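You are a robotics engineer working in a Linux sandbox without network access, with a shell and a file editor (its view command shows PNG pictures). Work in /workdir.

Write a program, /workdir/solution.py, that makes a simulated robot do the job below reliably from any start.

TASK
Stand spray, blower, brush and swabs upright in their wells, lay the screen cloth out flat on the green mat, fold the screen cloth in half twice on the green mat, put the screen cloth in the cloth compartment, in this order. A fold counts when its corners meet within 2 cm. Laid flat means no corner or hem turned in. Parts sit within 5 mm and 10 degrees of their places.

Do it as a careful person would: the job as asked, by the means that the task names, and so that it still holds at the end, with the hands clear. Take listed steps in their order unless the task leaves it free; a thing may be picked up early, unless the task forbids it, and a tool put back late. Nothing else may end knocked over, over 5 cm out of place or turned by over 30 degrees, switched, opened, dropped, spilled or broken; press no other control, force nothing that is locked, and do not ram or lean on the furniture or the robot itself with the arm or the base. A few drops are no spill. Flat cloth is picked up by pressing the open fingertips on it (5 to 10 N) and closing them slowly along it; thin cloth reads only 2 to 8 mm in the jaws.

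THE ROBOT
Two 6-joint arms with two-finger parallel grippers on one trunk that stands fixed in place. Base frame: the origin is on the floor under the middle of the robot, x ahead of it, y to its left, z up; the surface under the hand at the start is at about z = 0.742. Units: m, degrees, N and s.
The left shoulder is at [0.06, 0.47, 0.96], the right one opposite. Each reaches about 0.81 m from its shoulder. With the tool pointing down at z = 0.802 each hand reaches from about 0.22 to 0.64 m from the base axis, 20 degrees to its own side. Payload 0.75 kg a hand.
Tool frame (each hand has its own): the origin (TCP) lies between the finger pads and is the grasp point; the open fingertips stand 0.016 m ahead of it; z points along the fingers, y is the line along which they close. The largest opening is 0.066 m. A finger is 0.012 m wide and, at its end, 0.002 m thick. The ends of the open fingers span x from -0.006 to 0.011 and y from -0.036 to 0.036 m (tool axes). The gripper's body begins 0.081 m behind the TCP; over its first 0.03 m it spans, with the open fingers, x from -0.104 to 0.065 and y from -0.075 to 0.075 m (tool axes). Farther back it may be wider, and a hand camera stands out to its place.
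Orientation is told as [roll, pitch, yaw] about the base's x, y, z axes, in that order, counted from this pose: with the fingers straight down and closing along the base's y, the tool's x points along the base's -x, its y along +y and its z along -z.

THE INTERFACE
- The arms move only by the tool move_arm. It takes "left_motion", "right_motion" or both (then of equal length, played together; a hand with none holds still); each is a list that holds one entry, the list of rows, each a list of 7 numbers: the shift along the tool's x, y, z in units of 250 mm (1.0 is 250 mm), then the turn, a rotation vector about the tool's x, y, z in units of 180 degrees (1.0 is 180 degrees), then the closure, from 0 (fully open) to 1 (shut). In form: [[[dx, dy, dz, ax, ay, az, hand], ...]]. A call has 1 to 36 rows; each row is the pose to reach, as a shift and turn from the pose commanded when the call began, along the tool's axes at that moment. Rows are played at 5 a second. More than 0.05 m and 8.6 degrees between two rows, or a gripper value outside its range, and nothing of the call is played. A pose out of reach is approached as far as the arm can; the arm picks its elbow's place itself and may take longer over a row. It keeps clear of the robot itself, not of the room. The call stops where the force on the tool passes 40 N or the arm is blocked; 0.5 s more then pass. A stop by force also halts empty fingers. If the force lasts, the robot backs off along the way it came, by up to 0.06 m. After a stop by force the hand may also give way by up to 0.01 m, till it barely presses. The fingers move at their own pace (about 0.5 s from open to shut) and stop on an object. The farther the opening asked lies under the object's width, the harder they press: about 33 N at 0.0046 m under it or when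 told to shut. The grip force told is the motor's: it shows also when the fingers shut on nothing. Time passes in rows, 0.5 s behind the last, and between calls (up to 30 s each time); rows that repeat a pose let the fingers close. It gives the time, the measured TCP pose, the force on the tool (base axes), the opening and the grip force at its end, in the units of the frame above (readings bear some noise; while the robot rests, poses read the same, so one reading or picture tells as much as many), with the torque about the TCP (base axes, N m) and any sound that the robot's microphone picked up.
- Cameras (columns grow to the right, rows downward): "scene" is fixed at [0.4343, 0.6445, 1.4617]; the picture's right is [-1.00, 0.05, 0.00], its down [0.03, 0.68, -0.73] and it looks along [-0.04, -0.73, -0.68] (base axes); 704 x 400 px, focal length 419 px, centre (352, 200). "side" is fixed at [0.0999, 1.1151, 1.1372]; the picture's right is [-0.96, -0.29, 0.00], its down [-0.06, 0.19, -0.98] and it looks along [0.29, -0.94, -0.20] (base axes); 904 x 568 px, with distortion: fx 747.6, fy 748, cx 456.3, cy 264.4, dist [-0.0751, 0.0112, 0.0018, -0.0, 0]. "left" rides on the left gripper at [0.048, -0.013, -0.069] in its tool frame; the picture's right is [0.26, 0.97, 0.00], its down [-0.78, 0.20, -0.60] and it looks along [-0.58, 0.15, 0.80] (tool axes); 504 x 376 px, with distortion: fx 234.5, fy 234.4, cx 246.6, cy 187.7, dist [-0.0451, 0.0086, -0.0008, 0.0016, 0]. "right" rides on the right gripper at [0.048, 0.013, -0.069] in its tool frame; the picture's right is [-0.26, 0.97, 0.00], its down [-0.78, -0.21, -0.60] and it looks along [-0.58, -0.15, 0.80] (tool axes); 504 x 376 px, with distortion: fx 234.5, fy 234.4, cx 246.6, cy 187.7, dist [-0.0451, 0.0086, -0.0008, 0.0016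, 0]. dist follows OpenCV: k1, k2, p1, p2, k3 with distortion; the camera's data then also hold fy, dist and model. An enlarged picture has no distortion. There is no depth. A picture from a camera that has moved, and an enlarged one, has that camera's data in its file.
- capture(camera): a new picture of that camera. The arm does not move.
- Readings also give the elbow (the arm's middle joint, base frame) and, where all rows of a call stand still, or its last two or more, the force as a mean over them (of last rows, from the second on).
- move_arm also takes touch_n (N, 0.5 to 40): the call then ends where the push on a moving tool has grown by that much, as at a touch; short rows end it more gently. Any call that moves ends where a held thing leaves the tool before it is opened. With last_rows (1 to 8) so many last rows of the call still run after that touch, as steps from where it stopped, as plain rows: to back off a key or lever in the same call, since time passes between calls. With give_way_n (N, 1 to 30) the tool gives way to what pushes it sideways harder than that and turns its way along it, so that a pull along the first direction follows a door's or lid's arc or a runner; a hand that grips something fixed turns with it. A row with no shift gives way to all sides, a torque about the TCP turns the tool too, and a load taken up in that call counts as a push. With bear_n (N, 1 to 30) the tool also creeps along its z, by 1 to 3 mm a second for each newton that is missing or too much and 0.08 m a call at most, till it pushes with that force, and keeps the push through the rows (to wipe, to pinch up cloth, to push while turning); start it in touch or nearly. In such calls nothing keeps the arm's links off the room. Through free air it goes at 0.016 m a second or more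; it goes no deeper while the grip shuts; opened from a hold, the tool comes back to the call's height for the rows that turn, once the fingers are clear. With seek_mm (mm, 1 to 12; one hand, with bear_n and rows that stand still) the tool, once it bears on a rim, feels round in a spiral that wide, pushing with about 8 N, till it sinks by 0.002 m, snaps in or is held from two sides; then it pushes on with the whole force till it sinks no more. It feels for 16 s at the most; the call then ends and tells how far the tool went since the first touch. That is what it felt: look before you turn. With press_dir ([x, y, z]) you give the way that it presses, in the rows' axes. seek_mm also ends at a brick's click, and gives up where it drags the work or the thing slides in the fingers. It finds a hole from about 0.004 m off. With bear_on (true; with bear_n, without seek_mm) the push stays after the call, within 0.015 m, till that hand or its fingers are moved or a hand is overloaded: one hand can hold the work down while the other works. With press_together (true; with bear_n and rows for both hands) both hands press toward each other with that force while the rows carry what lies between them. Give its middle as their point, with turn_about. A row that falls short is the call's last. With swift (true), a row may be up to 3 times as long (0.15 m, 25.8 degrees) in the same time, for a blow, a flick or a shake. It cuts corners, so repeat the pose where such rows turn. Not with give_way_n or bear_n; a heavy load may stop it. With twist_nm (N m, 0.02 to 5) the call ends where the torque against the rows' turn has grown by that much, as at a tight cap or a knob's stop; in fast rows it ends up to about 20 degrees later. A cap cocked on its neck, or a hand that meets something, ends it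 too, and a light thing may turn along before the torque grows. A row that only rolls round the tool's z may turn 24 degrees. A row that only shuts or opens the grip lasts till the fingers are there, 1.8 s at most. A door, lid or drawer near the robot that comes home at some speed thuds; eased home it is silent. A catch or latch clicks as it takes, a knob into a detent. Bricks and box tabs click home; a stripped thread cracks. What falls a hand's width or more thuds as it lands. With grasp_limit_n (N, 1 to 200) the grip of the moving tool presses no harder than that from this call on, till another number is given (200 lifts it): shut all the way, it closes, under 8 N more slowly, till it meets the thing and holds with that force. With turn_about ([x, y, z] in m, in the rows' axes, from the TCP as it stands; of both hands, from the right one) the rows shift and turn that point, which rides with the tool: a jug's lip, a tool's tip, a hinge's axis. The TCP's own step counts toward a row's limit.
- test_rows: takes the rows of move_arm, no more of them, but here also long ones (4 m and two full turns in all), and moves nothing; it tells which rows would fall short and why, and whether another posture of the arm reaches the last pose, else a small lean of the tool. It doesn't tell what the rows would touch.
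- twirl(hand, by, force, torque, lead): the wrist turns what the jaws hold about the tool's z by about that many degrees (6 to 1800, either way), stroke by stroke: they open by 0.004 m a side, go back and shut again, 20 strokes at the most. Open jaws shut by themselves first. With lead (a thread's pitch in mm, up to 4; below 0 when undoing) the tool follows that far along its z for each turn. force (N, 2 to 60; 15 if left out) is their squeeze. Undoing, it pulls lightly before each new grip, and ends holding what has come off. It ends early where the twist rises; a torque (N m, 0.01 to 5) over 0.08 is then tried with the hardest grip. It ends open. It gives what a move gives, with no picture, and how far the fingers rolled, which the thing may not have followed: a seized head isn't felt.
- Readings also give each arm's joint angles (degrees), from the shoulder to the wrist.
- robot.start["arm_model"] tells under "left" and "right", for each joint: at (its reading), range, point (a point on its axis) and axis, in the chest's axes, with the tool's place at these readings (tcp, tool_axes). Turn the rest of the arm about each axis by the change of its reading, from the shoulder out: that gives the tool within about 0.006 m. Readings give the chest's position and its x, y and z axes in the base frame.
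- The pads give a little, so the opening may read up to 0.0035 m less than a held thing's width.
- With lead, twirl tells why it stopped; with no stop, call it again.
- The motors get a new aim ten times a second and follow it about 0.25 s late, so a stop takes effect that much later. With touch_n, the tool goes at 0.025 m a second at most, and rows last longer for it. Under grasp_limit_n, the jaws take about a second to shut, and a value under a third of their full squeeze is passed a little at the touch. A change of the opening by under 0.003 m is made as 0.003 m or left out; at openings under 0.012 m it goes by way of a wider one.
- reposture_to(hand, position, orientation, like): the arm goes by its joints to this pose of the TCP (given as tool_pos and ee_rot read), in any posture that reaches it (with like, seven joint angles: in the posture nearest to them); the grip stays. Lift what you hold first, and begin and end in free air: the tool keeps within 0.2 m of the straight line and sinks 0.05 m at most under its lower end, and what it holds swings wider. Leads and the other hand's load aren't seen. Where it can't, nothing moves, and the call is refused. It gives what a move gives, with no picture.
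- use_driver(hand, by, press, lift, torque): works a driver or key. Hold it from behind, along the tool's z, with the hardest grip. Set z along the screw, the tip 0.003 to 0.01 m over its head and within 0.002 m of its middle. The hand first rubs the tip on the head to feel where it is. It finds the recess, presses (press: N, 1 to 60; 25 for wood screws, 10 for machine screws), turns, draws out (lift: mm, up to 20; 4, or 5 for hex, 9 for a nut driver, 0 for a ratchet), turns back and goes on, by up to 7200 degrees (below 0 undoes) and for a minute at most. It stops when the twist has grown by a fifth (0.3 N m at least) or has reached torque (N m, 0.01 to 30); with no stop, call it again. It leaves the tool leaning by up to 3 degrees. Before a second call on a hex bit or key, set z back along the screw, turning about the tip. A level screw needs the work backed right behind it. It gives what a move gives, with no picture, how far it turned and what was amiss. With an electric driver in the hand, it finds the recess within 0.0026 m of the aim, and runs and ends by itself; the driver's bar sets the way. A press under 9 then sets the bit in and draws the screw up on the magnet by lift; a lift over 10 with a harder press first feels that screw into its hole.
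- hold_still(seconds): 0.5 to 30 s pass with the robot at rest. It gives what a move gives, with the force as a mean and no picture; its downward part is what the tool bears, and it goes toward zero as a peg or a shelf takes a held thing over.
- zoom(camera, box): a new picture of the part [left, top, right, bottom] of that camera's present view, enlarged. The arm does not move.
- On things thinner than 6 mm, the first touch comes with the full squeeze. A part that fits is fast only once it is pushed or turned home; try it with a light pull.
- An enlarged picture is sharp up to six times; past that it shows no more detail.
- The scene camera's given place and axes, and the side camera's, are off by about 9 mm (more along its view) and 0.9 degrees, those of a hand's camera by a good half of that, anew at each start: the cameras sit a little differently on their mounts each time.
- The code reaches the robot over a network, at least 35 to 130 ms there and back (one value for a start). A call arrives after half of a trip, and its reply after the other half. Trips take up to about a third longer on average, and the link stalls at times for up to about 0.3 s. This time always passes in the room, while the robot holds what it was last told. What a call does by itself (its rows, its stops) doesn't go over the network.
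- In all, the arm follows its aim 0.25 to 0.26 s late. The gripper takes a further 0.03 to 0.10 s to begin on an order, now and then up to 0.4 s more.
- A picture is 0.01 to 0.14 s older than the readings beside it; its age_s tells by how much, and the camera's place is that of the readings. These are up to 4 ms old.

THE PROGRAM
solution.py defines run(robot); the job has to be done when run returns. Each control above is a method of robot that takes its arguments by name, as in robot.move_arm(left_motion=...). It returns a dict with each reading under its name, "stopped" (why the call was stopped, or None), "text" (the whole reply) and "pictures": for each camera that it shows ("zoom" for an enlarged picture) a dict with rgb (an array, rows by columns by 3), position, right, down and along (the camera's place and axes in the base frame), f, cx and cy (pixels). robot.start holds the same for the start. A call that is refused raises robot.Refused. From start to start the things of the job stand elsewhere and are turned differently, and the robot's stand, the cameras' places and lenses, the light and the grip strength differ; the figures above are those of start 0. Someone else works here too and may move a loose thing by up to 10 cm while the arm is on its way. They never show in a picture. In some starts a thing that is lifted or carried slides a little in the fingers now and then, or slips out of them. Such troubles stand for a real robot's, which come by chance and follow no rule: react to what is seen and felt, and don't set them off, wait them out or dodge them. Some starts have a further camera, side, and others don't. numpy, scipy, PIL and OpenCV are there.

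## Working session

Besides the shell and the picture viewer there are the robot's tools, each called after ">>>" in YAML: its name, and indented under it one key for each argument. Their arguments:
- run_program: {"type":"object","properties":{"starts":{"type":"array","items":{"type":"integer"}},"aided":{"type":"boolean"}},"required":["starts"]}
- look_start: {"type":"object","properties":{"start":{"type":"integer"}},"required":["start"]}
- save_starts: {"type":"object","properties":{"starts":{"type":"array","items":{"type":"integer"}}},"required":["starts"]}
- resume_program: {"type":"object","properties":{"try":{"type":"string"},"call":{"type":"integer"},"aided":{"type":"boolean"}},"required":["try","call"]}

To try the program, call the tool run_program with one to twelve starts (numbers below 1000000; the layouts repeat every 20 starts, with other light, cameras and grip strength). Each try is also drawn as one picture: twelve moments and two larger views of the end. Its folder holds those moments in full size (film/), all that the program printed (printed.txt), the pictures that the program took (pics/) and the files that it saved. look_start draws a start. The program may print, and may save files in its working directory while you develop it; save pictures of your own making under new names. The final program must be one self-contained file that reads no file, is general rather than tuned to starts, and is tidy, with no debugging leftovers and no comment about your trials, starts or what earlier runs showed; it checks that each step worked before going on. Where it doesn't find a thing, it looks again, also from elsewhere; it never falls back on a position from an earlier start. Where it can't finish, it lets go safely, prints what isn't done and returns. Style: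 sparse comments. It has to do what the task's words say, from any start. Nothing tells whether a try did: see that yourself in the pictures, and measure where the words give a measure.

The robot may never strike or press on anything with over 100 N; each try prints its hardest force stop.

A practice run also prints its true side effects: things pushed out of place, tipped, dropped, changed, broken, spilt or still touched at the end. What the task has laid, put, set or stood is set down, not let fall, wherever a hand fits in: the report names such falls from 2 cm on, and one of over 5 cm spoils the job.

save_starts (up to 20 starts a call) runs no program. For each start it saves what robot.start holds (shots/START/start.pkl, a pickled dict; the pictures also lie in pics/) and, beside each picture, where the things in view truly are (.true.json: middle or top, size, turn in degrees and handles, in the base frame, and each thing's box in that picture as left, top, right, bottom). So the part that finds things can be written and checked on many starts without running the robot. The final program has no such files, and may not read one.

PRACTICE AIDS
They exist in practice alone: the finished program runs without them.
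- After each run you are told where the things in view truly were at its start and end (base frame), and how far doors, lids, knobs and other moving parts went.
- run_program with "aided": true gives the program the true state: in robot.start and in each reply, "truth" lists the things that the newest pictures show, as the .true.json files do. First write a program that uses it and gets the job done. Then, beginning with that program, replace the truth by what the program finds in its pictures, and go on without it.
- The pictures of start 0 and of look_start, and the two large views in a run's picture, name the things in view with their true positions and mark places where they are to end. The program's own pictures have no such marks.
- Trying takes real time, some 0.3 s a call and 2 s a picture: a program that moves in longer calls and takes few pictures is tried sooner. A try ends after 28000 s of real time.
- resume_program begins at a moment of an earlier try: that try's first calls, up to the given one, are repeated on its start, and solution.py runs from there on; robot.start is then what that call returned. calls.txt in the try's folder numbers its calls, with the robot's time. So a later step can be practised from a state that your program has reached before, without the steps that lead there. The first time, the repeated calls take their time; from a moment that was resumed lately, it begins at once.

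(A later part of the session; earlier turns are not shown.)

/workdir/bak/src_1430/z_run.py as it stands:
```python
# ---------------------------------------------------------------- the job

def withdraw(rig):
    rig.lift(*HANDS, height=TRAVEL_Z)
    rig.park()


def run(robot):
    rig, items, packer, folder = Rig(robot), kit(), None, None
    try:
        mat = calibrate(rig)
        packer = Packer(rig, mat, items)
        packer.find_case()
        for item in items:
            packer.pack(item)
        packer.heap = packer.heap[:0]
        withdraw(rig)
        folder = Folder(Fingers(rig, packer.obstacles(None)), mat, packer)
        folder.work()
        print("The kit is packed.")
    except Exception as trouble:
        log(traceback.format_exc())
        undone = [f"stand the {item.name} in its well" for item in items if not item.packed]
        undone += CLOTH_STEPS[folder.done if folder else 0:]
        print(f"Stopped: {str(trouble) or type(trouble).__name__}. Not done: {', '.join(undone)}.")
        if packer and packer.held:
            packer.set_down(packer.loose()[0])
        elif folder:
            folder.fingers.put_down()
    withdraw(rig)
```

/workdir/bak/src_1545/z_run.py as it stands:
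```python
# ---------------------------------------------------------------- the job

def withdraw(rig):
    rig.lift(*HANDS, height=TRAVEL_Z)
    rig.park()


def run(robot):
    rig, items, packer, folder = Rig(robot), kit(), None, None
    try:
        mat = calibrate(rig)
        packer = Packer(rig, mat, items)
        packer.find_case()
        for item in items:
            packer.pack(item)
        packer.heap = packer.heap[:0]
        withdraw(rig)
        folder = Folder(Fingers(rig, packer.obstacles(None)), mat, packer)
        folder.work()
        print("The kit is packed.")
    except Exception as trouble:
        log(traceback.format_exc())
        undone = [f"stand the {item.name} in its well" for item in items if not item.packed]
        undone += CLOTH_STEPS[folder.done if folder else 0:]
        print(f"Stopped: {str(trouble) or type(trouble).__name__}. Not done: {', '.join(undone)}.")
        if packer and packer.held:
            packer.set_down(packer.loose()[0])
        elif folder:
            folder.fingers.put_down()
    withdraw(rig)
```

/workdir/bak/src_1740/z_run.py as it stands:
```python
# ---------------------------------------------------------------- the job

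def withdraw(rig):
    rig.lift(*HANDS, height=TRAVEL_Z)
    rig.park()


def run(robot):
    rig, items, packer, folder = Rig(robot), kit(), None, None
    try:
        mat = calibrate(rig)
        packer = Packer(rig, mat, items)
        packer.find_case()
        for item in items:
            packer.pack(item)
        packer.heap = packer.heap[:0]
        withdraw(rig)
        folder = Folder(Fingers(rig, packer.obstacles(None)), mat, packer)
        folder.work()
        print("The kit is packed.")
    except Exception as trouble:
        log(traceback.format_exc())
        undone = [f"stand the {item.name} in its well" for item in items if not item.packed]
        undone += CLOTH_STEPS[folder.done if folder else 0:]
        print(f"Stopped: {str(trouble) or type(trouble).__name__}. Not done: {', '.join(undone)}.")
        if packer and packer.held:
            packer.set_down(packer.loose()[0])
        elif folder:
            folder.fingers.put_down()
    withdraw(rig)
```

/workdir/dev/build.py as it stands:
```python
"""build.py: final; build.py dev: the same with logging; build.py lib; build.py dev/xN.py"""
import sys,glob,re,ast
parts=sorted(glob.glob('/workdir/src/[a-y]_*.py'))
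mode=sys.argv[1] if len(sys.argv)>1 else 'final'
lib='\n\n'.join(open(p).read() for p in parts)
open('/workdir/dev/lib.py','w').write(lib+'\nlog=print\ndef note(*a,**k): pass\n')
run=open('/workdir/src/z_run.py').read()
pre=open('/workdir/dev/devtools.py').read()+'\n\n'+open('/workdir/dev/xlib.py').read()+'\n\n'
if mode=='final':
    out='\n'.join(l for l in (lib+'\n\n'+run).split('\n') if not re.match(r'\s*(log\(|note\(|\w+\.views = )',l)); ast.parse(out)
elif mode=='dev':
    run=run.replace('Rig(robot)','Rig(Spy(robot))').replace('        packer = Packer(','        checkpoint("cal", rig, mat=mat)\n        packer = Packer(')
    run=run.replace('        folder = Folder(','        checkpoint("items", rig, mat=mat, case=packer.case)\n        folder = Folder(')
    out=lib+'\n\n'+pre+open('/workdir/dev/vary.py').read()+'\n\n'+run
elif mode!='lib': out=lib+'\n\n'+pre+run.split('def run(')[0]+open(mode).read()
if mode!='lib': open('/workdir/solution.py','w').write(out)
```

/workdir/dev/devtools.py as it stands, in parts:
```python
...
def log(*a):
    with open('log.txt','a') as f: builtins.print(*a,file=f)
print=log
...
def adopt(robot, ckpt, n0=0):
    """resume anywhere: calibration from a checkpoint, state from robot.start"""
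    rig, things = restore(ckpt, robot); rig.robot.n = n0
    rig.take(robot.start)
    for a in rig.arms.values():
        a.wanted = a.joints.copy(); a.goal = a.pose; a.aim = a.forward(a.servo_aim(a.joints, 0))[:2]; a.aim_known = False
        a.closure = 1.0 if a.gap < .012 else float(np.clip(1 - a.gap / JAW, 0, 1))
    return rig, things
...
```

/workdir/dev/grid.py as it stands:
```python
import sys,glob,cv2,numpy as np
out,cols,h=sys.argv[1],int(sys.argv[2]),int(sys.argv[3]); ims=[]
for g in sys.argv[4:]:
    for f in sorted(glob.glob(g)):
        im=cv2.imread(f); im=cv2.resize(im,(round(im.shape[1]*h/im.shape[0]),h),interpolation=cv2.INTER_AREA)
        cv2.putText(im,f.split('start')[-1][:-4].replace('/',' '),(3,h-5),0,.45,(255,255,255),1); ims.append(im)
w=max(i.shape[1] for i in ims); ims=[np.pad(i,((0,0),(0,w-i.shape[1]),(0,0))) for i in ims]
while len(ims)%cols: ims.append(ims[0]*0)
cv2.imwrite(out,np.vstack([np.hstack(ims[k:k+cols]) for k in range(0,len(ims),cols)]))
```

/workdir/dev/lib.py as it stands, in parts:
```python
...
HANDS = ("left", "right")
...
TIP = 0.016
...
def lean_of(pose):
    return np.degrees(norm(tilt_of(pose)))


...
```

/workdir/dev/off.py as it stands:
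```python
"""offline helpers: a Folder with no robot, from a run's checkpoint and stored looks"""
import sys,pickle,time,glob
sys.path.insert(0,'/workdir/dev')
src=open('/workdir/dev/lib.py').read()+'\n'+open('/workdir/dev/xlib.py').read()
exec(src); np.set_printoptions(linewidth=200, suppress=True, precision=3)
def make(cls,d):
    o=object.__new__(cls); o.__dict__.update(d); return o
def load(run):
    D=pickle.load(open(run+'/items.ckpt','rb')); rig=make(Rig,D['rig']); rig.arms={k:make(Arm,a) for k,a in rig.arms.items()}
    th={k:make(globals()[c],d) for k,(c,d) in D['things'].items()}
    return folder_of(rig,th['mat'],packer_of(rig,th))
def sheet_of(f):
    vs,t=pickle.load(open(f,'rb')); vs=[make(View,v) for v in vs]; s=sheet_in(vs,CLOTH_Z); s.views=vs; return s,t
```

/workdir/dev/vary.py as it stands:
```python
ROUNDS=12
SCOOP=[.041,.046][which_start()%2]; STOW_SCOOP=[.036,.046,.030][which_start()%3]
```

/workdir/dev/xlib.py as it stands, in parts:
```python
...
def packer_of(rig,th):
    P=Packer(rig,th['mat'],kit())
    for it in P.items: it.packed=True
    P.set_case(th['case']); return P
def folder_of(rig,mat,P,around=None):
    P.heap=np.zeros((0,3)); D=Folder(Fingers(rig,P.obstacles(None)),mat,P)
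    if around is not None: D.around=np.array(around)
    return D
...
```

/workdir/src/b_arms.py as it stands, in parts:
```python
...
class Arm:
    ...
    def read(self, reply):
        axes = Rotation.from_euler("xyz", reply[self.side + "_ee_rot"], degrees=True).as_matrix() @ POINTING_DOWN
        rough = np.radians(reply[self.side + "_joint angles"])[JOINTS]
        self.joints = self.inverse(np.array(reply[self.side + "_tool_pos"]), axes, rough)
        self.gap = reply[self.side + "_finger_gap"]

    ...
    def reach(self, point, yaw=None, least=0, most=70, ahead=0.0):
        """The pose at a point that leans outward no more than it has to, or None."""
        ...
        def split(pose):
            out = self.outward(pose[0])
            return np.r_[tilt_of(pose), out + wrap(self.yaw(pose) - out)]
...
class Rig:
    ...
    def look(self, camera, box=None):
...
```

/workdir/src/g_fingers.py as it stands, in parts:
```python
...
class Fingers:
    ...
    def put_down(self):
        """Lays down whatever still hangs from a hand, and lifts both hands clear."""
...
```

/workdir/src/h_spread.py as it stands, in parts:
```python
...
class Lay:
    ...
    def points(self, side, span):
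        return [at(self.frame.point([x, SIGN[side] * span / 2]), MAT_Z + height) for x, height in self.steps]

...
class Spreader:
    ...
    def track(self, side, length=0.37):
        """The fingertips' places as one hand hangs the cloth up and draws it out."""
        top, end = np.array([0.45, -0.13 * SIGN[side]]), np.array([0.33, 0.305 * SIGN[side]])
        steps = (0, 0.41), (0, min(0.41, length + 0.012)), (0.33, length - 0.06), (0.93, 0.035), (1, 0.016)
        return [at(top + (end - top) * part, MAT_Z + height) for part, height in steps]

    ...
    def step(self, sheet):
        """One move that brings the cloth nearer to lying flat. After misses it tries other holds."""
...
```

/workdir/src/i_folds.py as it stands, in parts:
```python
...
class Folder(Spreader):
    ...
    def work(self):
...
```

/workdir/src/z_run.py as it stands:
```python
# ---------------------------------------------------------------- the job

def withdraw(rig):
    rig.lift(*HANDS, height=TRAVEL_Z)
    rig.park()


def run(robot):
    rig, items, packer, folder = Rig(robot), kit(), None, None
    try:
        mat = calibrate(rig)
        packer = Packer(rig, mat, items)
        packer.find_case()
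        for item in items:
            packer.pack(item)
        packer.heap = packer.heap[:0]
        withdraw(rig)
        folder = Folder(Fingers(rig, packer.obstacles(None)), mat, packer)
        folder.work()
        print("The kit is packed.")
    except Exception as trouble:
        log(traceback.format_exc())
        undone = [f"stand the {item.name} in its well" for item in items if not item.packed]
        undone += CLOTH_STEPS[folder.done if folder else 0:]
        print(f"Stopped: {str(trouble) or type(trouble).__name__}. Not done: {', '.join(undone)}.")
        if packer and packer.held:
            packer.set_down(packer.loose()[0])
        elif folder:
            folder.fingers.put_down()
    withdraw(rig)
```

```bash
cd /workdir; echo 'ROUNDS=12' > dev/vary.py
python3 - <<'E'
import re
s=open('dev/xlib.py').read()
# drop old helpers
keep=[]
blocks=re.split(r'\n(?=def )','\n'+s)
for b in blocks:
    m=re.match(r'def (\w+)',b)
    if m and m[1] in ('scoop','scoop_at','edge_spot','pinch2','shake','touch'): continue
    keep.append(b)
open('dev/xlib.py','w').write('\n'.join(keep).lstrip('\n'))
E
python3 dev/build.py dev
cat > dev/t26.py <<'E'
exec(open('/workdir/dev/off.py').read())
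for run in ('runs/063_start60','runs/063_start61','runs/063_start66'):
    D=load(run); mat=D.mat; F=D.fingers; print(run,mat.centre,mat.yaw)
    for side in HANDS:
        a=D.rig.arms[side]
        for L in (.25,.3,.37,.41):
            tr=D.track(side,L); ok=[y for y in range(-180,180,15) if all(a.reach(p,y,ahead=TIP) for p in tr)]
            print(side,'track',L,len(ok),[round(lean_of(a.reach(p,ok[0],ahead=TIP))) for p in tr] if ok else None)
        for name,lay in (('away',D.away),('home',D.home),('fold',D.fold)):
            for span in (.2,.26,.3):
                ok=[y for y in range(-180,180,15) if all(a.reach(p,y,ahead=TIP) for p in lay.points(side,span))]
                print(side,name,span,ok,[[round(lean_of(a.reach(p,y,ahead=TIP))) for p in lay.points(side,span)] for y in (90,-90) if y in ok])
E
python3 dev/t26.py
```

```text
runs/063_start60 [ 0.456 -0.118] 0.014432920739830131
left track 0.25 19 [66, 48, 4, 0, 0]
left track 0.3 19 [66, 52, 10, 0, 0]
left track 0.37 19 [66, 62, 18, 0, 0]
left track 0.41 19 [66, 66, 24, 0, 0]
left away 0.2 [-180, -165, -150, -135, -120, -105, -90, -75, -60, -45, -30, -15, 0, 15, 30, 45, 60, 75, 90, 165] [[12, 0, 0, 16, 22], [12, 0, 0, 16, 22]]
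left away 0.26 [-180, -165, -150, -135, -120, -105, -90, -75, -60, -45, -30, -15, 0, 15, 30, 45, 60, 75, 90, 165] [[6, 0, 0, 10, 16], [6, 0, 0, 10, 16]]
left away 0.3 [-180, -165, -150, -135, -120, -105, -90, -75, -60, -45, -30, -15, 0, 15, 30, 45, 60, 75, 90, 165] [[0, 0, 0, 6, 12], [0, 0, 0, 6, 12]]
left home 0.2 [-180, -165, -150, -135, -120, -105, -90, -75, -60, -45, -30, -15, 0, 15, 30, 45, 60, 75, 90, 165] [[34, 50, 28, 0], [34, 50, 28, 0]]
left home 0.26 [-180, -165, -150, -135, -120, -105, -90, -75, -60, -45, -30, -15, 0, 15, 30, 45, 60, 75, 90, 105, 165] [[30, 44, 22, 0], [30, 44, 22, 0]]
left home 0.3 [-180, -165, -150, -135, -120, -105, -90, -75, -60, -45, -30, -15, 0, 15, 30, 45, 60, 75, 90, 105, 165] [[26, 40, 20, 0], [26, 40, 20, 0]]
left fold 0.2 [-180, -165, -150, -135, -120, -105, -90, -75, -60, -45, -30, -15, 0, 15, 30, 45, 60, 75, 90, 165] [[16, 34, 22, 0, 0], [16, 34, 22, 0, 0]]
left fold 0.26 [-180, -165, -150, -135, -120, -105, -90, -75, -60, -45, -30, -15, 0, 15, 30, 45, 60, 75, 90, 105, 165] [[12, 30, 18, 0, 0], [12, 30, 18, 0, 0]]
left fold 0.3 [-180, -165, -150, -135, -120, -105, -90, -75, -60, -45, -30, -15, 0, 15, 30, 45, 60, 75, 90, 105, 165] [[10, 28, 14, 0, 0], [10, 28, 14, 0, 0]]
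right track 0.25 19 [66, 48, 4, 0, 0]
right track 0.3 19 [66, 52, 10, 0, 0]
right track 0.37 19 [66, 62, 18, 0, 0]
right track 0.41 19 [66, 66, 24, 0, 0]
right away 0.2 [-180, -90, -75, -60, -45, -30, -15, 0, 15, 30, 45, 60, 75, 90, 105, 120, 135, 150, 165] [[0, 0, 0, 0, 0], [0, 0, 0, 0, 0]]
right away 0.26 [-180, -105, -90, -75, -60, -45, -30, -15, 0, 15, 30, 45, 60, 75, 90, 105, 120, 135, 150, 165] [[0, 0, 0, 0, 0], [0, 0, 0, 0, 0]]
right away 0.3 [-180, -105, -90, -75, -60, -45, -30, -15, 0, 15, 30, 45, 60, 75, 90, 105, 120, 135, 150, 165] [[0, 0, 0, 0, 0], [0, 0, 0, 0, 0]]
right home 0.2 [-180, -105, -90, -75, -60, -45, -30, -15, 0, 15, 30, 45, 60, 75, 90, 105, 120, 135, 150, 165] [[6, 22, 0, 0], [6, 22, 0, 0]]
right home 0.26 [-180, -120, -105, -90, -75, -60, -45, -30, -15, 0, 15, 30, 45, 60, 75, 90, 105, 120, 135, 150, 165] [[2, 18, 0, 0], [2, 18, 0, 0]]
right home 0.3 [-180, -120, -105, -90, -75, -60, -45, -30, -15, 0, 15, 30, 45, 60, 75, 90, 105, 120, 135, 150, 165] [[0, 16, 0, 0], [0, 16, 0, 0]]
right fold 0.2 [-180, -105, -90, -75, -60, -45, -30, -15, 0, 15, 30, 45, 60, 75, 90, 105, 120, 135, 150, 165] [[0, 0, 0, 0, 0], [0, 0, 0, 0, 0]]
right fold 0.26 [-180, -105, -90, -75, -60, -45, -30, -15, 0, 15, 30, 45, 60, 75, 90, 105, 120, 135, 150, 165] [[0, 0, 0, 0, 0], [0, 0, 0, 0, 0]]
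right fold 0.3 [-180, -105, -90, -75, -60, -45, -30, -15, 0, 15, 30, 45, 60, 75, 90, 105, 120, 135, 150, 165] [[0, 0, 0, 0, 0], [0, 0, 0, 0, 0]]
runs/063_start61 [ 0.462 -0.175] -0.4975365149987745
left track 0.25 19 [66, 48, 4, 0, 0]
left track 0.3 19 [66, 52, 10, 0, 0]
left track 0.37 19 [66, 62, 18, 0, 0]
left track 0.41 19 [66, 66, 24, 0, 0]
left away 0.2 [-180, -165, -150, -135, -120, -105, -90, -75, -60, -45, -30, -15, 0, 15, 30, 45, 60, 75, 165] [[24, 6, 14, 28, 36]]
left away 0.26 [-180, -165, -150, -135, -120, -105, -90, -75, -60, -45, -30, -15, 0, 15, 30, 45, 60, 75, 165] [[18, 0, 6, 22, 28]]
left away 0.3 [-180, -165, -150, -135, -120, -105, -90, -75, -60, -45, -30, -15, 0, 15, 30, 45, 60, 75, 90, 165] [[14, 0, 2, 18, 24], [14, 0, 2, 18, 24]]
left home 0.2 [-180, -165, -150, -135, -120, -105, -90, -75, -60, -45, -30, -15, 0, 15, 30, 45, 60, 75, 90, 165] [[46, 64, 40, 10], [46, 64, 40, 10]]
left home 0.26 [-180, -165, -150, -135, -120, -105, -90, -75, -60, -45, -30, -15, 0, 15, 30, 45, 60, 75, 90, 165] [[42, 56, 34, 4], [42, 56, 34, 4]]
left home 0.3 [-180, -165, -150, -135, -120, -105, -90, -75, -60, -45, -30, -15, 0, 15, 30, 45, 60, 75, 90, 165] [[38, 52, 30, 0], [38, 52, 30, 0]]
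left fold 0.2 [-180, -165, -150, -135, -120, -105, -90, -75, -60, -45, -30, -15, 0, 15, 30, 45, 60, 75, 90, 165] [[30, 48, 34, 8, 0], [30, 48, 34, 8, 0]]
left fold 0.26 [-180, -165, -150, -135, -120, -105, -90, -75, -60, -45, -30, -15, 0, 15, 30, 45, 60, 75, 90, 165] [[24, 44, 30, 4, 0], [24, 44, 30, 4, 0]]
left fold 0.3 [-180, -165, -150, -135, -120, -105, -90, -75, -60, -45, -30, -15, 0, 15, 30, 45, 60, 75, 90, 165] [[22, 40, 26, 0, 0], [22, 40, 26, 0, 0]]
right track 0.25 19 [66, 48, 4, 0, 0]
right track 0.3 19 [66, 52, 10, 0, 0]
right track 0.37 19 [66, 62, 18, 0, 0]
right track 0.41 19 [66, 66, 24, 0, 0]
right away 0.2 [-180, -105, -90, -75, -60, -45, -30, -15, 0, 15, 30, 45, 60, 75, 90, 105, 120, 135, 150, 165] [[0, 0, 0, 0, 0], [0, 0, 0, 0, 0]]
right away 0.26 [-105, -90, -75, -60, -45, -30, -15, 0, 15, 30, 45, 60, 75, 90, 105, 120, 135, 150, 165] [[0, 0, 0, 0, 0], [0, 0, 0, 0, 0]]
right away 0.3 [-105, -90, -75, -60, -45, -30, -15, 0, 15, 30, 45, 60, 75, 90, 105, 120, 135, 150, 165] [[0, 0, 0, 0, 0], [0, 0, 0, 0, 0]]
right home 0.2 [-120, -105, -90, -75, -60, -45, -30, -15, 0, 15, 30, 45, 60, 75, 90, 105, 120, 135, 150, 165] [[0, 18, 0, 0], [0, 18, 0, 0]]
right home 0.26 [-120, -105, -90, -75, -60, -45, -30, -15, 0, 15, 30, 45, 60, 75, 90, 105, 120, 135, 150, 165] [[0, 14, 0, 0], [0, 14, 0, 0]]
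right home 0.3 [-120, -105, -90, -75, -60, -45, -30, -15, 0, 15, 30, 45, 60, 75, 90, 105, 120, 135, 150, 165] [[0, 14, 0, 0], [0, 14, 0, 0]]
right fold 0.2 [-180, -105, -90, -75, -60, -45, -30, -15, 0, 15, 30, 45, 60, 75, 90, 105, 120, 135, 150, 165] [[0, 0, 0, 0, 0], [0, 0, 0, 0, 0]]
right fold 0.26 [-105, -90, -75, -60, -45, -30, -15, 0, 15, 30, 45, 60, 75, 90, 105, 120, 135, 150, 165] [[0, 0, 0, 0, 0], [0, 0, 0, 0, 0]]
right fold 0.3 [-105, -90, -75, -60, -45, -30, -15, 0, 15, 30, 45, 60, 75, 90, 105, 120, 135, 150, 165] [[0, 0, 0, 0, 0], [0, 0, 0, 0, 0]]
runs/063_start66 [ 0.458 -0.12 ] -0.0037758718830168776
left track 0.25 19 [66, 48, 4, 0, 0]
left track 0.3 19 [66, 52, 10, 0, 0]
left track 0.37 19 [66, 62, 18, 0, 0]
left track 0.41 19 [66, 66, 24, 0, 0]
left away 0.2 [-180, -165, -150, -135, -120, -105, -90, -75, -60, -45, -30, -15, 0, 15, 30, 45, 60, 75, 90, 165] [[12, 0, 0, 16, 22], [12, 0, 0, 16, 22]]
left away 0.26 [-180, -165, -150, -135, -120, -105, -90, -75, -60, -45, -30, -15, 0, 15, 30, 45, 60, 75, 90, 165] [[6, 0, 0, 10, 16], [6, 0, 0, 10, 16]]
left away 0.3 [-180, -165, -150, -135, -120, -105, -90, -75, -60, -45, -30, -15, 0, 15, 30, 45, 60, 75, 90, 165] [[2, 0, 0, 6, 12], [2, 0, 0, 6, 12]]
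left home 0.2 [-180, -165, -150, -135, -120, -105, -90, -75, -60, -45, -30, -15, 0, 15, 30, 45, 60, 75, 90, 165] [[36, 50, 28, 0], [36, 50, 28, 0]]
left home 0.26 [-180, -165, -150, -135, -120, -105, -90, -75, -60, -45, -30, -15, 0, 15, 30, 45, 60, 75, 90, 105, 165] [[30, 44, 24, 0], [30, 44, 24, 0]]
left home 0.3 [-180, -165, -150, -135, -120, -105, -90, -75, -60, -45, -30, -15, 0, 15, 30, 45, 60, 75, 90, 105, 165] [[28, 40, 20, 0], [28, 40, 20, 0]]
left fold 0.2 [-180, -165, -150, -135, -120, -105, -90, -75, -60, -45, -30, -15, 0, 15, 30, 45, 60, 75, 90, 165] [[18, 34, 22, 0, 0], [18, 34, 22, 0, 0]]
left fold 0.26 [-180, -165, -150, -135, -120, -105, -90, -75, -60, -45, -30, -15, 0, 15, 30, 45, 60, 75, 90, 105, 165] [[14, 30, 18, 0, 0], [14, 30, 18, 0, 0]]
left fold 0.3 [-180, -165, -150, -135, -120, -105, -90, -75, -60, -45, -30, -15, 0, 15, 30, 45, 60, 75, 90, 105, 165] [[10, 28, 16, 0, 0], [10, 28, 16, 0, 0]]
right track 0.25 19 [66, 48, 4, 0, 0]
right track 0.3 19 [66, 52, 10, 0, 0]
right track 0.37 19 [66, 62, 18, 0, 0]
right track 0.41 19 [66, 66, 24, 0, 0]
right away 0.2 [-180, -90, -75, -60, -45, -30, -15, 0, 15, 30, 45, 60, 75, 90, 105, 120, 135, 150, 165] [[0, 0, 0, 0, 0], [0, 0, 0, 0, 0]]
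right away 0.26 [-180, -105, -90, -75, -60, -45, -30, -15, 0, 15, 30, 45, 60, 75, 90, 105, 120, 135, 150, 165] [[0, 0, 0, 0, 0], [0, 0, 0, 0, 0]]
right away 0.3 [-180, -105, -90, -75, -60, -45, -30, -15, 0, 15, 30, 45, 60, 75, 90, 105, 120, 135, 150, 165] [[0, 0, 0, 0, 0], [0, 0, 0, 0, 0]]
right home 0.2 [-180, -105, -90, -75, -60, -45, -30, -15, 0, 15, 30, 45, 60, 75, 90, 105, 120, 135, 150, 165] [[6, 22, 0, 0], [6, 22, 0, 0]]
right home 0.26 [-180, -120, -105, -90, -75, -60, -45, -30, -15, 0, 15, 30, 45, 60, 75, 90, 105, 120, 135, 150, 165] [[2, 18, 0, 0], [2, 18, 0, 0]]
right home 0.3 [-180, -120, -105, -90, -75, -60, -45, -30, -15, 0, 15, 30, 45, 60, 75, 90, 105, 120, 135, 150, 165] [[0, 16, 0, 0], [0, 16, 0, 0]]
right fold 0.2 [-180, -105, -90, -75, -60, -45, -30, -15, 0, 15, 30, 45, 60, 75, 90, 105, 120, 135, 150, 165] [[0, 0, 0, 0, 0], [0, 0, 0, 0, 0]]
right fold 0.26 [-180, -105, -90, -75, -60, -45, -30, -15, 0, 15, 30, 45, 60, 75, 90, 105, 120, 135, 150, 165] [[0, 0, 0, 0, 0], [0, 0, 0, 0, 0]]
right fold 0.3 [-180, -105, -90, -75, -60, -45, -30, -15, 0, 15, 30, 45, 60, 75, 90, 105, 120, 135, 150, 165] [[0, 0, 0, 0, 0], [0, 0, 0, 0, 0]]
```

```bash
cd /workdir; cat > dev/x37.py <<'E'
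ROUNDS=7
def run(robot):
  try:
    rig, th = adopt(robot, '/workdir/runs/039_start32/items.ckpt', 323); mat = th['mat']; P = packer_of(rig, th)
    D = folder_of(rig, mat, P, (.44, -.1)); F = D.fingers; sheet = D.look()
    D.step(sheet); F.put_down()
    D.work()
  except Exception: log(traceback.format_exc())
E
python3 dev/build.py dev/x37.py
```

```text
(no output)
```

>>> resume_program:
  try: "039_start32"
  call: 323
  aided: true

```text
start 32: the program ran to its end; ended at 777 s after 119 calls; force stops 0; side effects: none; picture: runs/077_start32/film.png
truly, at the start (base frame, m): spray bottle middle [0.671, 0.18, 0.799], turned -5.0 degrees; air blower middle [0.531, 0.235, 0.802], turned -98.0 degrees; dust brush middle [0.54, 0.17, 0.795], turned -102.0 degrees; swab tube middle [0.41, 0.357, 0.784], turned 119.0 degrees; screen cloth middle [0.33, 0.152, 0.759], its own corners [[0.305, 0.256, 0.741], [0.335, 0.163, 0.741], [0.421, 0.034, 0.743], [0.272, 0.184, 0.772]], 20% lying open; green mat top [0.46, -0.12, 0.742], turned 90.0 degrees; cloth compartment top [0.386, -0.455, 0.744], turned -90.0 degrees; kit case middle [0.42, -0.455, 0.754], turned -90.0 degrees; network lead middle [0.376, 0.45, 0.743]
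truly, at the end (base frame, m): spray bottle middle [0.522, -0.381, 0.803], turned -52.0 degrees; air blower middle [0.521, -0.436, 0.806], turned -113.0 degrees; dust brush middle [0.522, -0.489, 0.799], turned -126.0 degrees; swab tube middle [0.52, -0.532, 0.788], turned 78.0 degrees; screen cloth middle [0.382, -0.458, 0.748], its own corners [[0.455, -0.391, 0.754], [0.449, -0.396, 0.745], [0.447, -0.382, 0.745], [0.448, -0.381, 0.754]], 26% lying open; green mat top [0.46, -0.12, 0.742], turned 90.0 degrees; cloth compartment top [0.386, -0.455, 0.744], turned -90.0 degrees; kit case middle [0.42, -0.455, 0.754], turned -90.0 degrees; network lead middle [0.376, 0.45, 0.743]
```

```bash
cd /workdir; d=$(ls -d runs/077*); cut -c1-260 $d/log.txt; python3 dev/grid.py tmp/g.png 4 300 "$d/n*.png"
```

```text
n01_look c 329 t 569.9 w 7 [[0.586, 0.051, 0.744], [0.592, -0.242, 0.743], [0.3, -0.254, 0.743], [0.294, 0.04, 0.743]] 1.0 FLAT sides [-2, -1, -2, 0] z [2, 1, 1, 1] top 8 [0.0658, 0.0659] ('area 1.009', [0.302, 0.303])
  plan 8.15 0.98 [('Vertex', array([0.581, 0.056]), 0.22), ('Vertex', array([0.288, 0.044]), 0.21)] turn 88 True
  plan 8.23 0.98 [('Vertex', array([0.288, 0.044]), 0.21), ('Vertex', array([0.581, 0.056]), 0.22)] turn -92 False
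  plan 3.08 1.42 [('Vertex', array([0.288, 0.044]), 0.21), ('Vertex', array([ 0.295, -0.254]), 0.35)] turn -1 True
  plan 3.85 1.48 [('Vertex', array([0.581, 0.056]), 0.22), ('Vertex', array([ 0.586, -0.24 ]), 0.36)] turn -1 False
  plan 4.38 3.35 [('Vertex', array([0.288, 0.044]), 0.21), ('Hold', array([ 0.292, -0.22 ]), 1.05)] turn -1 False
  plan 7.96 3.62 [('Hold', array([0.539, 0.054]), 1.01), ('Vertex', array([0.288, 0.044]), 0.21)] turn 88 False
shift [0. 0.] 0.9 85
shift [-0.001  0.   ] 0.82 84
pinched [('left', 0.0022), ('right', 0.0022)]
span 0.26475115864025767 [0.0022, 0.0022]
n02_hung c 347 t 607.2 w 110 [[0.526, 0.051, 0.79], [0.522, -0.238, 0.78], [0.522, -0.252, 0.987], [0.538, 0.035, 0.992]] 0.07  [0.0022, 0.0022] 
n03_look c 363 t 630.2 w 181 [[0.574, 0.058, 0.744], [0.583, -0.235, 0.743], [0.291, -0.248, 0.743], [0.28, 0.048, 0.743]] 1.0 FLAT sides [0, -1, -2, 2] z [2, 1, 1, 1] top 7 [0.0658, 0.0659] ('area 1.009', [0.3, 0.302])
misfit 0.294 0.294 [0.007 0.005] 2.5
shift [0. 0.] 0.9 69
shift [0. 0.] 0.9 69
pinched [('right', 0.0022), ('left', 0.0022)]
span 0.27478995968831177 [0.0021, 0.0022]
n04_hung c 379 t 660.5 w 278 [[0.504, 0.039, 0.763], [0.419, -0.24, 0.759], [0.416, -0.244, 0.759], [0.501, 0.036, 0.762]] 0.07  [0.0021, 0.0022] 
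n05_look c 390 t 674.1 w 319 [[0.511, 0.039, 0.745], [0.435, -0.245, 0.743], [0.426, -0.247, 0.743], [0.506, 0.038, 0.743]] 0.51 STRIP [5, 1, 2]=5 [-9, -2, 0]=9 [0.0659, 0.0659] ('area 0.495', [0.146, 0.299])
misfit 0.147 0.294 [0.008 0.006] -15.1
shift [0. 0.] 0.91 69
pinched [('left', 0.004)]
n06_ridge c 407 t 708.0 w 399 [[0.461, 0.028, 0.746], [0.406, -0.216, 0.743], [0.4, -0.221, 0.743], [0.462, 0.027, 0.744]] 0.39  [0.004, 0.0499] 
clasped 0.0029
n07_doubled c 414 t 722.5 w 445 [[0.485, -0.087, 0.795], [0.468, -0.134, 0.797], [0.466, -0.132, 0.782], [0.48, -0.087, 0.787]] 0.08 PACKET max 50 [[10, 23, 53], [-7, -24, 55], [-9, -22, 40], [5, 23, 45]] top 196 [0.025, 0.0029] 
n08_look c 423 t 736.8 w 486 [[0.456, -0.063, 0.744], [0.455, -0.122, 0.743], [0.455, -0.091, 0.743], [0.454, -0.061, 0.743]] 0.26 PACKET max 61 [[1, 21, 2], [0, -38, 1], [0, -7, 1], [-1, 23, 1]] top 32 [0.0659, 0.0659] ('area 0.243', [0.149, 0.153])
misfit 0.147 0.147 [0.012 0.009] 6.2
items [(0.74, array([ 0.517, -0.377,  0.744])), (0.88, array([ 0.518, -0.431,  0.744])), (0.74, array([ 0.518, -0.484,  0.744])), (0.62, array([ 0.517, -0.529,  0.744]))]
case [ 0.416 -0.451] 0.45985905646614356 0.768 0.7950138933595643
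shift [ 0.001 -0.002] 0.82 73
clasped 0.0069
n09_lifted c 434 t 761.9 w 556 [[0.472, -0.133, 0.792], [0.462, -0.178, 0.792], [0.449, -0.17, 0.776], [0.464, -0.136, 0.779]] 0.09 PACKET max 46 [[10, 21, 50], [0, -24, 50], [-13, -16, 34], [2, 18, 37]] top 190 [0.0659, 0.0027] 
items [(0.76, array([ 0.518, -0.376,  0.744])), (0.88, array([ 0.516, -0.431,  0.744])), (0.75, array([ 0.517, -0.486,  0.744])), (0.62, array([ 0.517, -0.529,  0.744]))]
case [ 0.416 -0.45 ] -0.2466408643616944 0.768 0.8051403558016084
n10_seated spray c 442 t 774.7 w 599 foot [ 519.3 -375.6  744.5] axis [-0.021 -0.011] r 0.78 off well [1.9 0.3 0.5] true [0.522, -0.381, 0.803] 0 gap [0.0659, 0.0658]
n11_seated blower c 442 t 774.7 w 600 foot [ 517.2 -432.9  743.6] axis [ 0.004 -0.005] r 0.88 off well [ 0.1 -0.1 -0.4] true [0.521, -0.436, 0.806] 0 gap [0.0659, 0.0658]
n12_seated brush c 442 t 774.7 w 600 foot [ 516.6 -485.6  743.3] axis [0.009 0.002] r 0.73 off well [-0.3 -0.7 -0.7] true [0.522, -0.489, 0.799] 0 gap [0.0659, 0.0658]
n13_seated swabs c 442 t 774.7 w 601 foot [ 517.3 -528.9  744.5] axis [-0.01   0.002] r 0.62 off well [0.5 0.1 0.5] true [0.52, -0.532, 0.788] 0 gap [0.0659, 0.0658]
n14_stowed c 442 t 774.7 w 601 [[0.455, -0.391, 0.754], [0.449, -0.396, 0.745], [0.447, -0.382, 0.745], [0.448, -0.381, 0.754]] 0.26 PACKET max 17 [[5, -4, 12], [-1, -9, 3], [-3, 6, 3], [-2, 7, 12]] top 22 [0.0659, 0.0658] ('area 0.268', [0.153, 0.159])
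off [-0.005 -0.006] 0.2476624724899068 (np.float64(0.008576537063413409), np.float64(0.011419572840963505))
```

View /workdir/tmp/g.png

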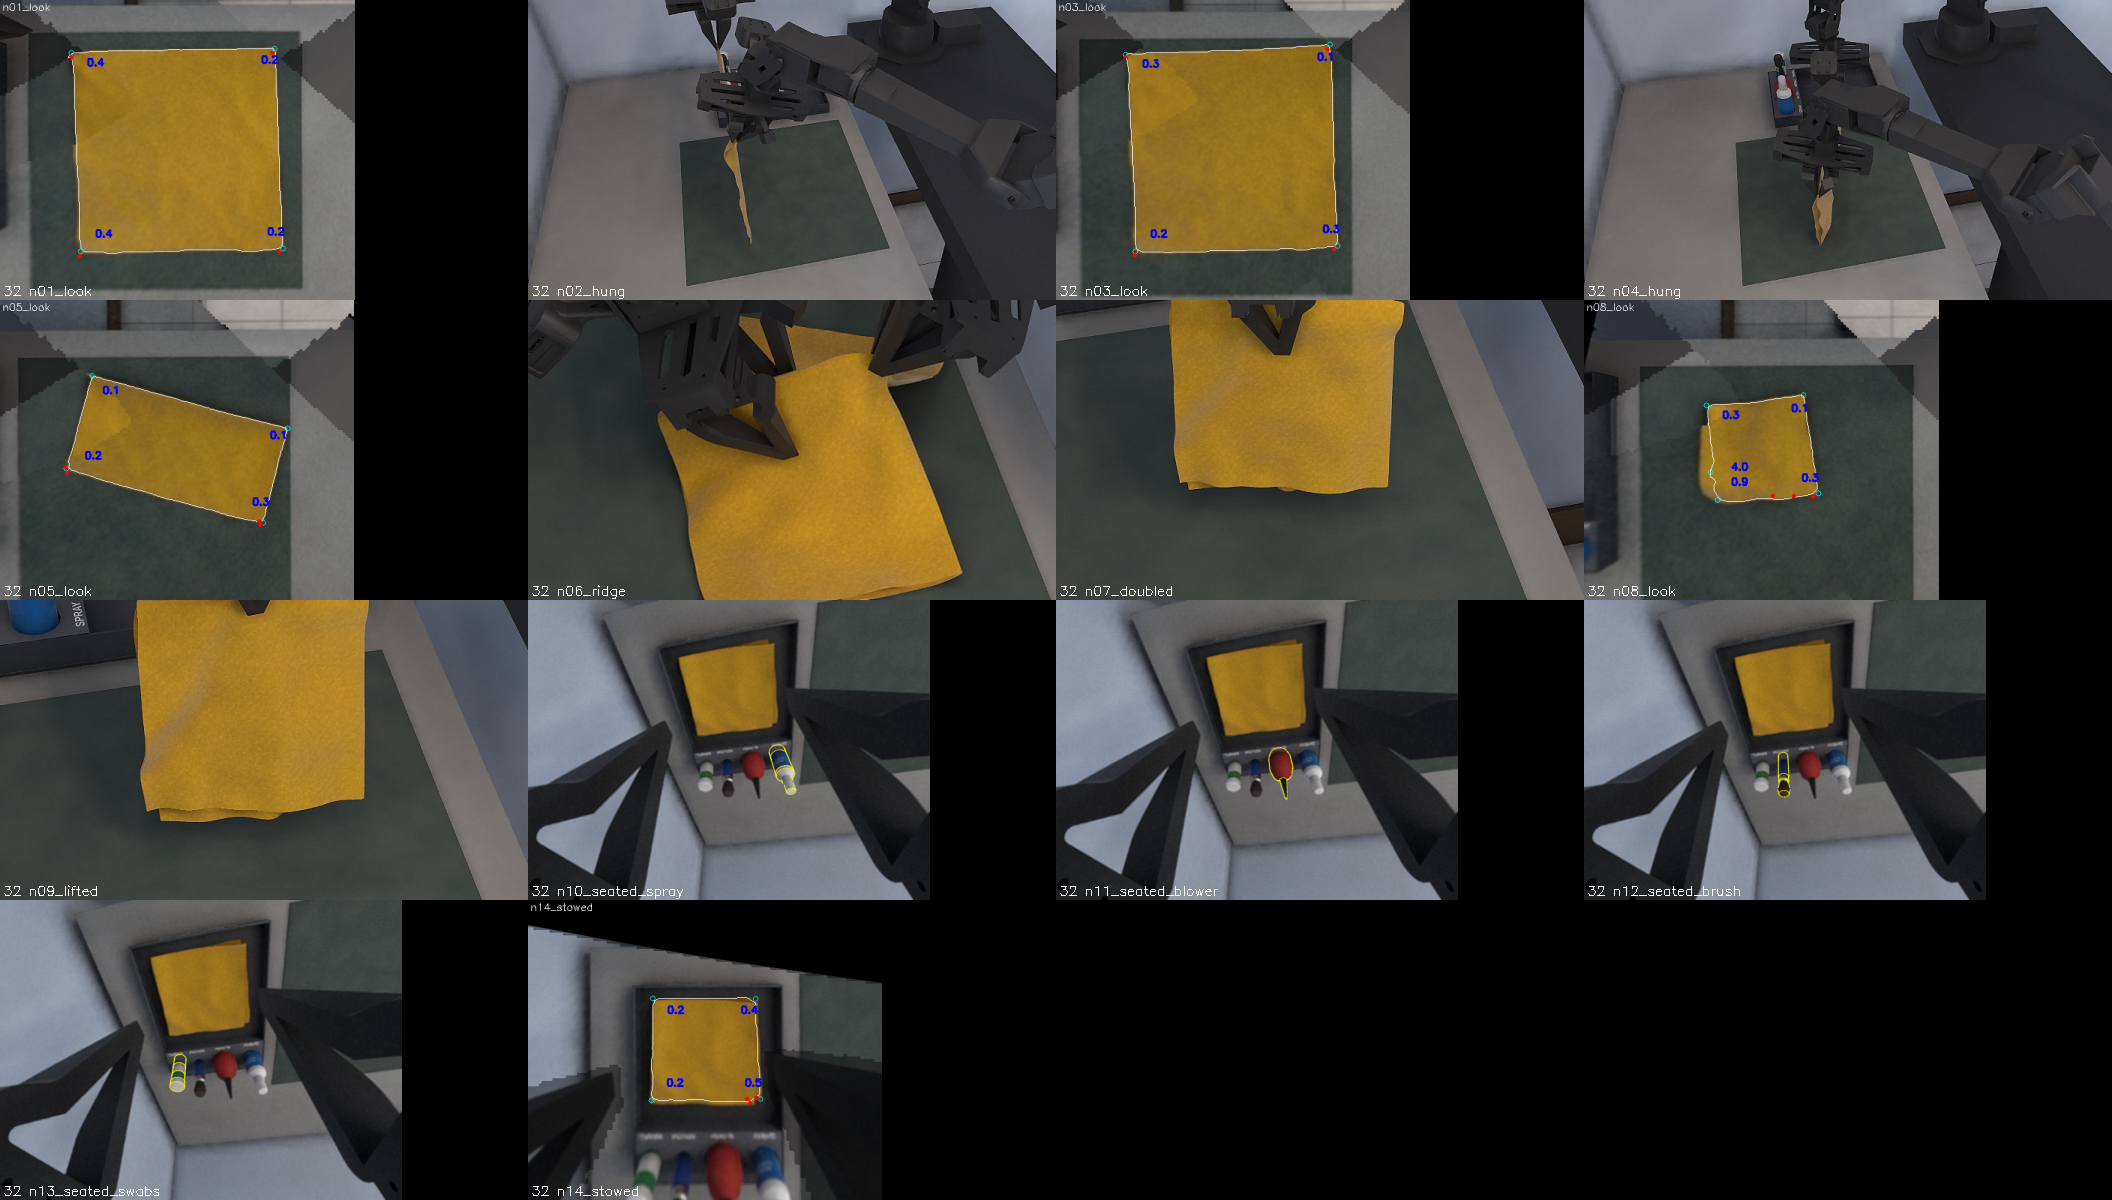

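```bash
cd /workdir; cat dev/x33.py; cut -c1-240 runs/066_start32/log.txt; cat dev/x35.py; cut -c1-240 runs/072_start32/log.txt
```

```text
def go(rig, speed=.08, **routes):
    paths = rig.paths({s: [rig.arms[s].goal] + (r if isinstance(r, list) else [r]) for s, r in routes.items()}, speed)
    for s in routes:
        if not rig.arms[s].aim_known and rig.arms[s].goal[0][2] > TABLE_Z + 0.04: rig.synchronise(s)
        rig.arms[s].can(paths[s][-1]) or log('cannot', s)
    return rig.follow({s: p[1:] for s, p in paths.items()})
def run(robot):
  try:
    rig, th = adopt(robot, '/workdir/runs/039_start32/items.ckpt', 358); mat = th['mat']; P = packer_of(rig, th)
    D = folder_of(rig, mat, P, (.39, -.1)); F = D.fingers; arm = rig.arms['right']; A = rig.arms['left']
    op1, inset, lift, far, low, op = [(.046, .007, .085, .048, .029, .05), (.036, .007, .085, .048, .029, .05)][variant()]
    strip = D.look(); rig.park('right'); c0 = true_corners(rig)
    moved = lambda: log('moved', ((true_corners(rig) - c0) * 1000).round().tolist())
    C = strip.corners(); a, b = C.mean(0); way = unit(b - a); c = (a + b) / 2; edge = C[0].mean(0); inward = unit(c - edge); psi = bearing(inward)
    ax = facing(psi - 3, 35); pa = P_(at(edge + inward * inset, CLOTH_Z + .003), ax)
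    go(rig, .2, left=raised(pa, .1)); rig.jaws({'left': op1}); go(rig, .12, left=raised(pa, .02)); rig.settle('left'); go(rig, .06, left=pa)
    rig.press('left', 7, bear_on=True); shut(rig, 'left'); F.missed(['left'])
    tip = F.tip('left')[:2]; up = P_(at(tip, MAT_Z + lift), ax)
    go(rig, .06, left=up); shot(rig, 's1', c, .08, .05); moved()
    bx = facing(psi, -28); spot = tip + inward * far; pb = P_(at(spot, MAT_Z + low), bx); back = lambda p, d: (p[0] - d * p[1][:, 2], p[1])
    go(rig, .2, right=raised(back(pb, .07), .05)); rig.jaws({'right': op}); go(rig, .1, right=back(pb, .05)); rig.settle('right')
    save('h1.png', rig.look('right').rgb)
    go(rig, .06, right=pb); rig.settle('right'); shot(rig, 's2', c, .08, .05)
    rig.jaws({'right': 0}, rows=6); rig.jaws({'right': 0}); moved()
    rig.jaws({'left': .025}); go(rig, .1, left=[back(A.goal, .03), raised(back(A.goal, .03), .06)]); rig.park('left'); shot(rig, 's3', c, .08, .05)
    yaw = psi; ell = .147 - .025; c = spot + inward * .02
    F.carry(.1, right=F.pose('right', at(c, MAT_Z + ell + .03), yaw)); shot(rig, 's4', c)
    F.carry(.12, right=[F.pose('right', at(c + way * y, MAT_Z + h), yaw) for y, h in ((.1, ell + .02), (.05, ell - .005), (.07 - ell, .04), (.03 - ell, .014))])
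    shot(rig, 's5', c, .11, .05)
    F.release('right'); shot(rig, 's6', c, .11, .05)
  except Exception: log(traceback.format_exc())
VARIANT 0
n01_look c 364 t 620.8 w 5 [[0.461, 0.057, 0.746], [0.463, -0.237, 0.743], [0.457, -0.241, 0.743], [0.458, 0.053, 0.744]] 0.53 STRIP [3, 4, 2]=5 [-6, -4, 0]=7 [0.0659, 0.0659] ('area 0.505', [0.148, 0.3])
shut left 0.0067
pinched [('left', 0.0029)]
s1 [[420, 38, 747], [430, -227, 745], [427, -230, 744], [421, 36, 745]]  [0.0029, 0.0659]
moved [[-41.0, -19.0, 1.0], [-33.0, 10.0, 2.0], [-30.0, 11.0, 1.0], [-37.0, -17.0, 1.0]]
cannot right
s2 [[419, 37, 747], [424, -221, 744], [422, -225, 743], [420, 35, 745]]  [0.0029, 0.0499]
moved [[-49.0, -32.0, 1.0], [-39.0, 29.0, 1.0], [-35.0, 29.0, 0.0], [-45.0, -30.0, 1.0]]
s3 [[412, 25, 747], [424, -208, 744], [422, -213, 743], [413, 23, 745]]  [0.0248, 0.0034]
s4 [[447, -80, 772], [438, -109, 771], [432, -105, 759], [440, -87, 766]] PACKET max 31 [[8, 15, 30], [-1, -14, 29], [-7, -10, 17], [1, 8, 24]] top 183 [0.0248, 0.0034]
s5 [[447, -66, 750], [444, -79, 743], [442, -64, 743], [444, -64, 748]] PACKET max 15 [[3, 2, 8], [0, -11, 1], [-2, 4, 1], [0, 4, 6]] top 49 [0.0248, 0.0034]
s6 [[447, -67, 750], [444, -79, 743], [442, -64, 743], [444, -64, 749]] PACKET max 16 [[3, 2, 8], [0, -10, 1], [-2, 5, 1], [0, 5, 7]] top 20 [0.0248, 0.0302]
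def run(robot):
  try:
    rig, th = adopt(robot, '/workdir/runs/039_start32/items.ckpt', 409); mat = th['mat']; P = packer_of(rig, th)
    D = folder_of(rig, mat, P, (.38, -.14)); F = D.fingers; case = P.case; arm = rig.arms['right']
    op, tilt, mode = [(.036, 7, 'low'), (.048, 6, 'low'), (.04, 0, 'hover')][variant()]
    packet = D.look(); start, end = packet.corners().mean(0); way = unit(end - start); turn = case.yaw + 90 - bearing(way)
    if mode == 'low':
        yaw = F.scoop(packet, start + HALO * way, way, [], op, tilt)
    else:
        pose = any_level(arm, start + way * (op / 2 - .008), bearing(way), MAT_Z + .006); yaw = arm.yaw(pose)
        rig.move(speed=.2, closures={'right': 1 - op / JAW}, right=arm.above(pose, .1)); rig.move(speed=.1, right=raised(pose, .02)); rig.settle('right'); rig.move(speed=.05, right=pose); rig.settle('right')
        shot(rig, 's0', packet.centre, .1, .05)
        rig.jaws({'right': 0}, rows=6); rig.jaws({'right': 0})
    tip = F.tip('right')[:2]
    depth = (tip - start) @ way; ell = norm(end - start) - depth; log('depth', depth, ell)
    shot(rig, 's1', packet.centre, .1, .05); c = case.point(COMPARTMENT)
    if mode == 'low':
        pts = [(.2, .02), (.14, .052), (.09, .052), (.03, .036), (.074 - ell, .03), (.074 - ell, .018)]
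        route = [F.pose('right', at(case.point([COMPARTMENT[0], y]), FLOOR_Z + h), yaw + turn) for y, h in pts]
        F.carry(.08, right=route[:4]); shot(rig, 's2', c + [0, .08], .11, .05); F.carry(.06, right=route[4:])
    else:
        F.carry(.1, right=[F.pose('right', at(tip + way * y, MAT_Z + h), yaw) for y, h in ((.005, .05), (.04, .1), (.05, ell + .04))])
        shot(rig, 's2', packet.centre)
        pts = [(.13, ell + .045), (.075, ell + .003), (.04, ell - .02), (.105 - ell, .045), (.074 - ell, .018)]
        route = [F.pose('right', at(case.point([COMPARTMENT[0], y]), FLOOR_Z + h), yaw + turn) for y, h in pts]
        F.carry(.12, right=route[:1]); F.carry(.1, right=route[1:])
    shot(rig, 's3', c, .11, .05)
    F.release('right', opening=.035); shot(rig, 's4', c, .11, .05)
  except Exception: log(traceback.format_exc())
VARIANT 2
n01_look c 416 t 700.4 w 11 [[0.447, -0.067, 0.75], [0.444, -0.079, 0.743], [0.442, -0.064, 0.743], [0.444, -0.064, 0.749]] 0.26 PACKET max 16 [[3, 2, 8], [0, -10, 1], [-2, 5, 1], [0, 5, 7]] top 20 [0.0658, 0.0659] ('area 0.250', [0.153, 0.
s0 [[447, -67, 750], [444, -79, 743], [442, -64, 743], [444, -64, 749]] PACKET max 16 [[3, 2, 8], [0, -10, 1], [-2, 5, 1], [0, 5, 7]] top 20 [0.0658, 0.04]
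depth 0.011776493447673767 0.1342251871229726
s1 [[447, -67, 750], [444, -79, 743], [442, -64, 743], [444, -64, 749]] PACKET max 16 [[3, 2, 8], [0, -10, 1], [-2, 5, 1], [0, 5, 7]] top 23 [0.0658, 0.0058]
s2 [[431, -136, 774], [426, -166, 772], [430, -149, 764], [430, -133, 767]] PACKET max 33 [[2, 10, 32], [-3, -20, 30], [1, -3, 22], [1, 13, 25]] top 183 [0.0658, 0.0056]
s3 [[451, -384, 752], [443, -386, 745], [443, -376, 747], [444, -377, 752]] PACKET max 12 [[6, -3, 10], [-2, -5, 3], [-2, 5, 5], [-1, 4, 10]] top 34 [0.0658, 0.0056]
s4 [[451, -384, 752], [443, -386, 745], [443, -376, 747], [444, -377, 752]] PACKET max 12 [[6, -3, 10], [-2, -5, 3], [-2, 5, 5], [-1, 4, 10]] top 32 [0.0658, 0.0346]
```

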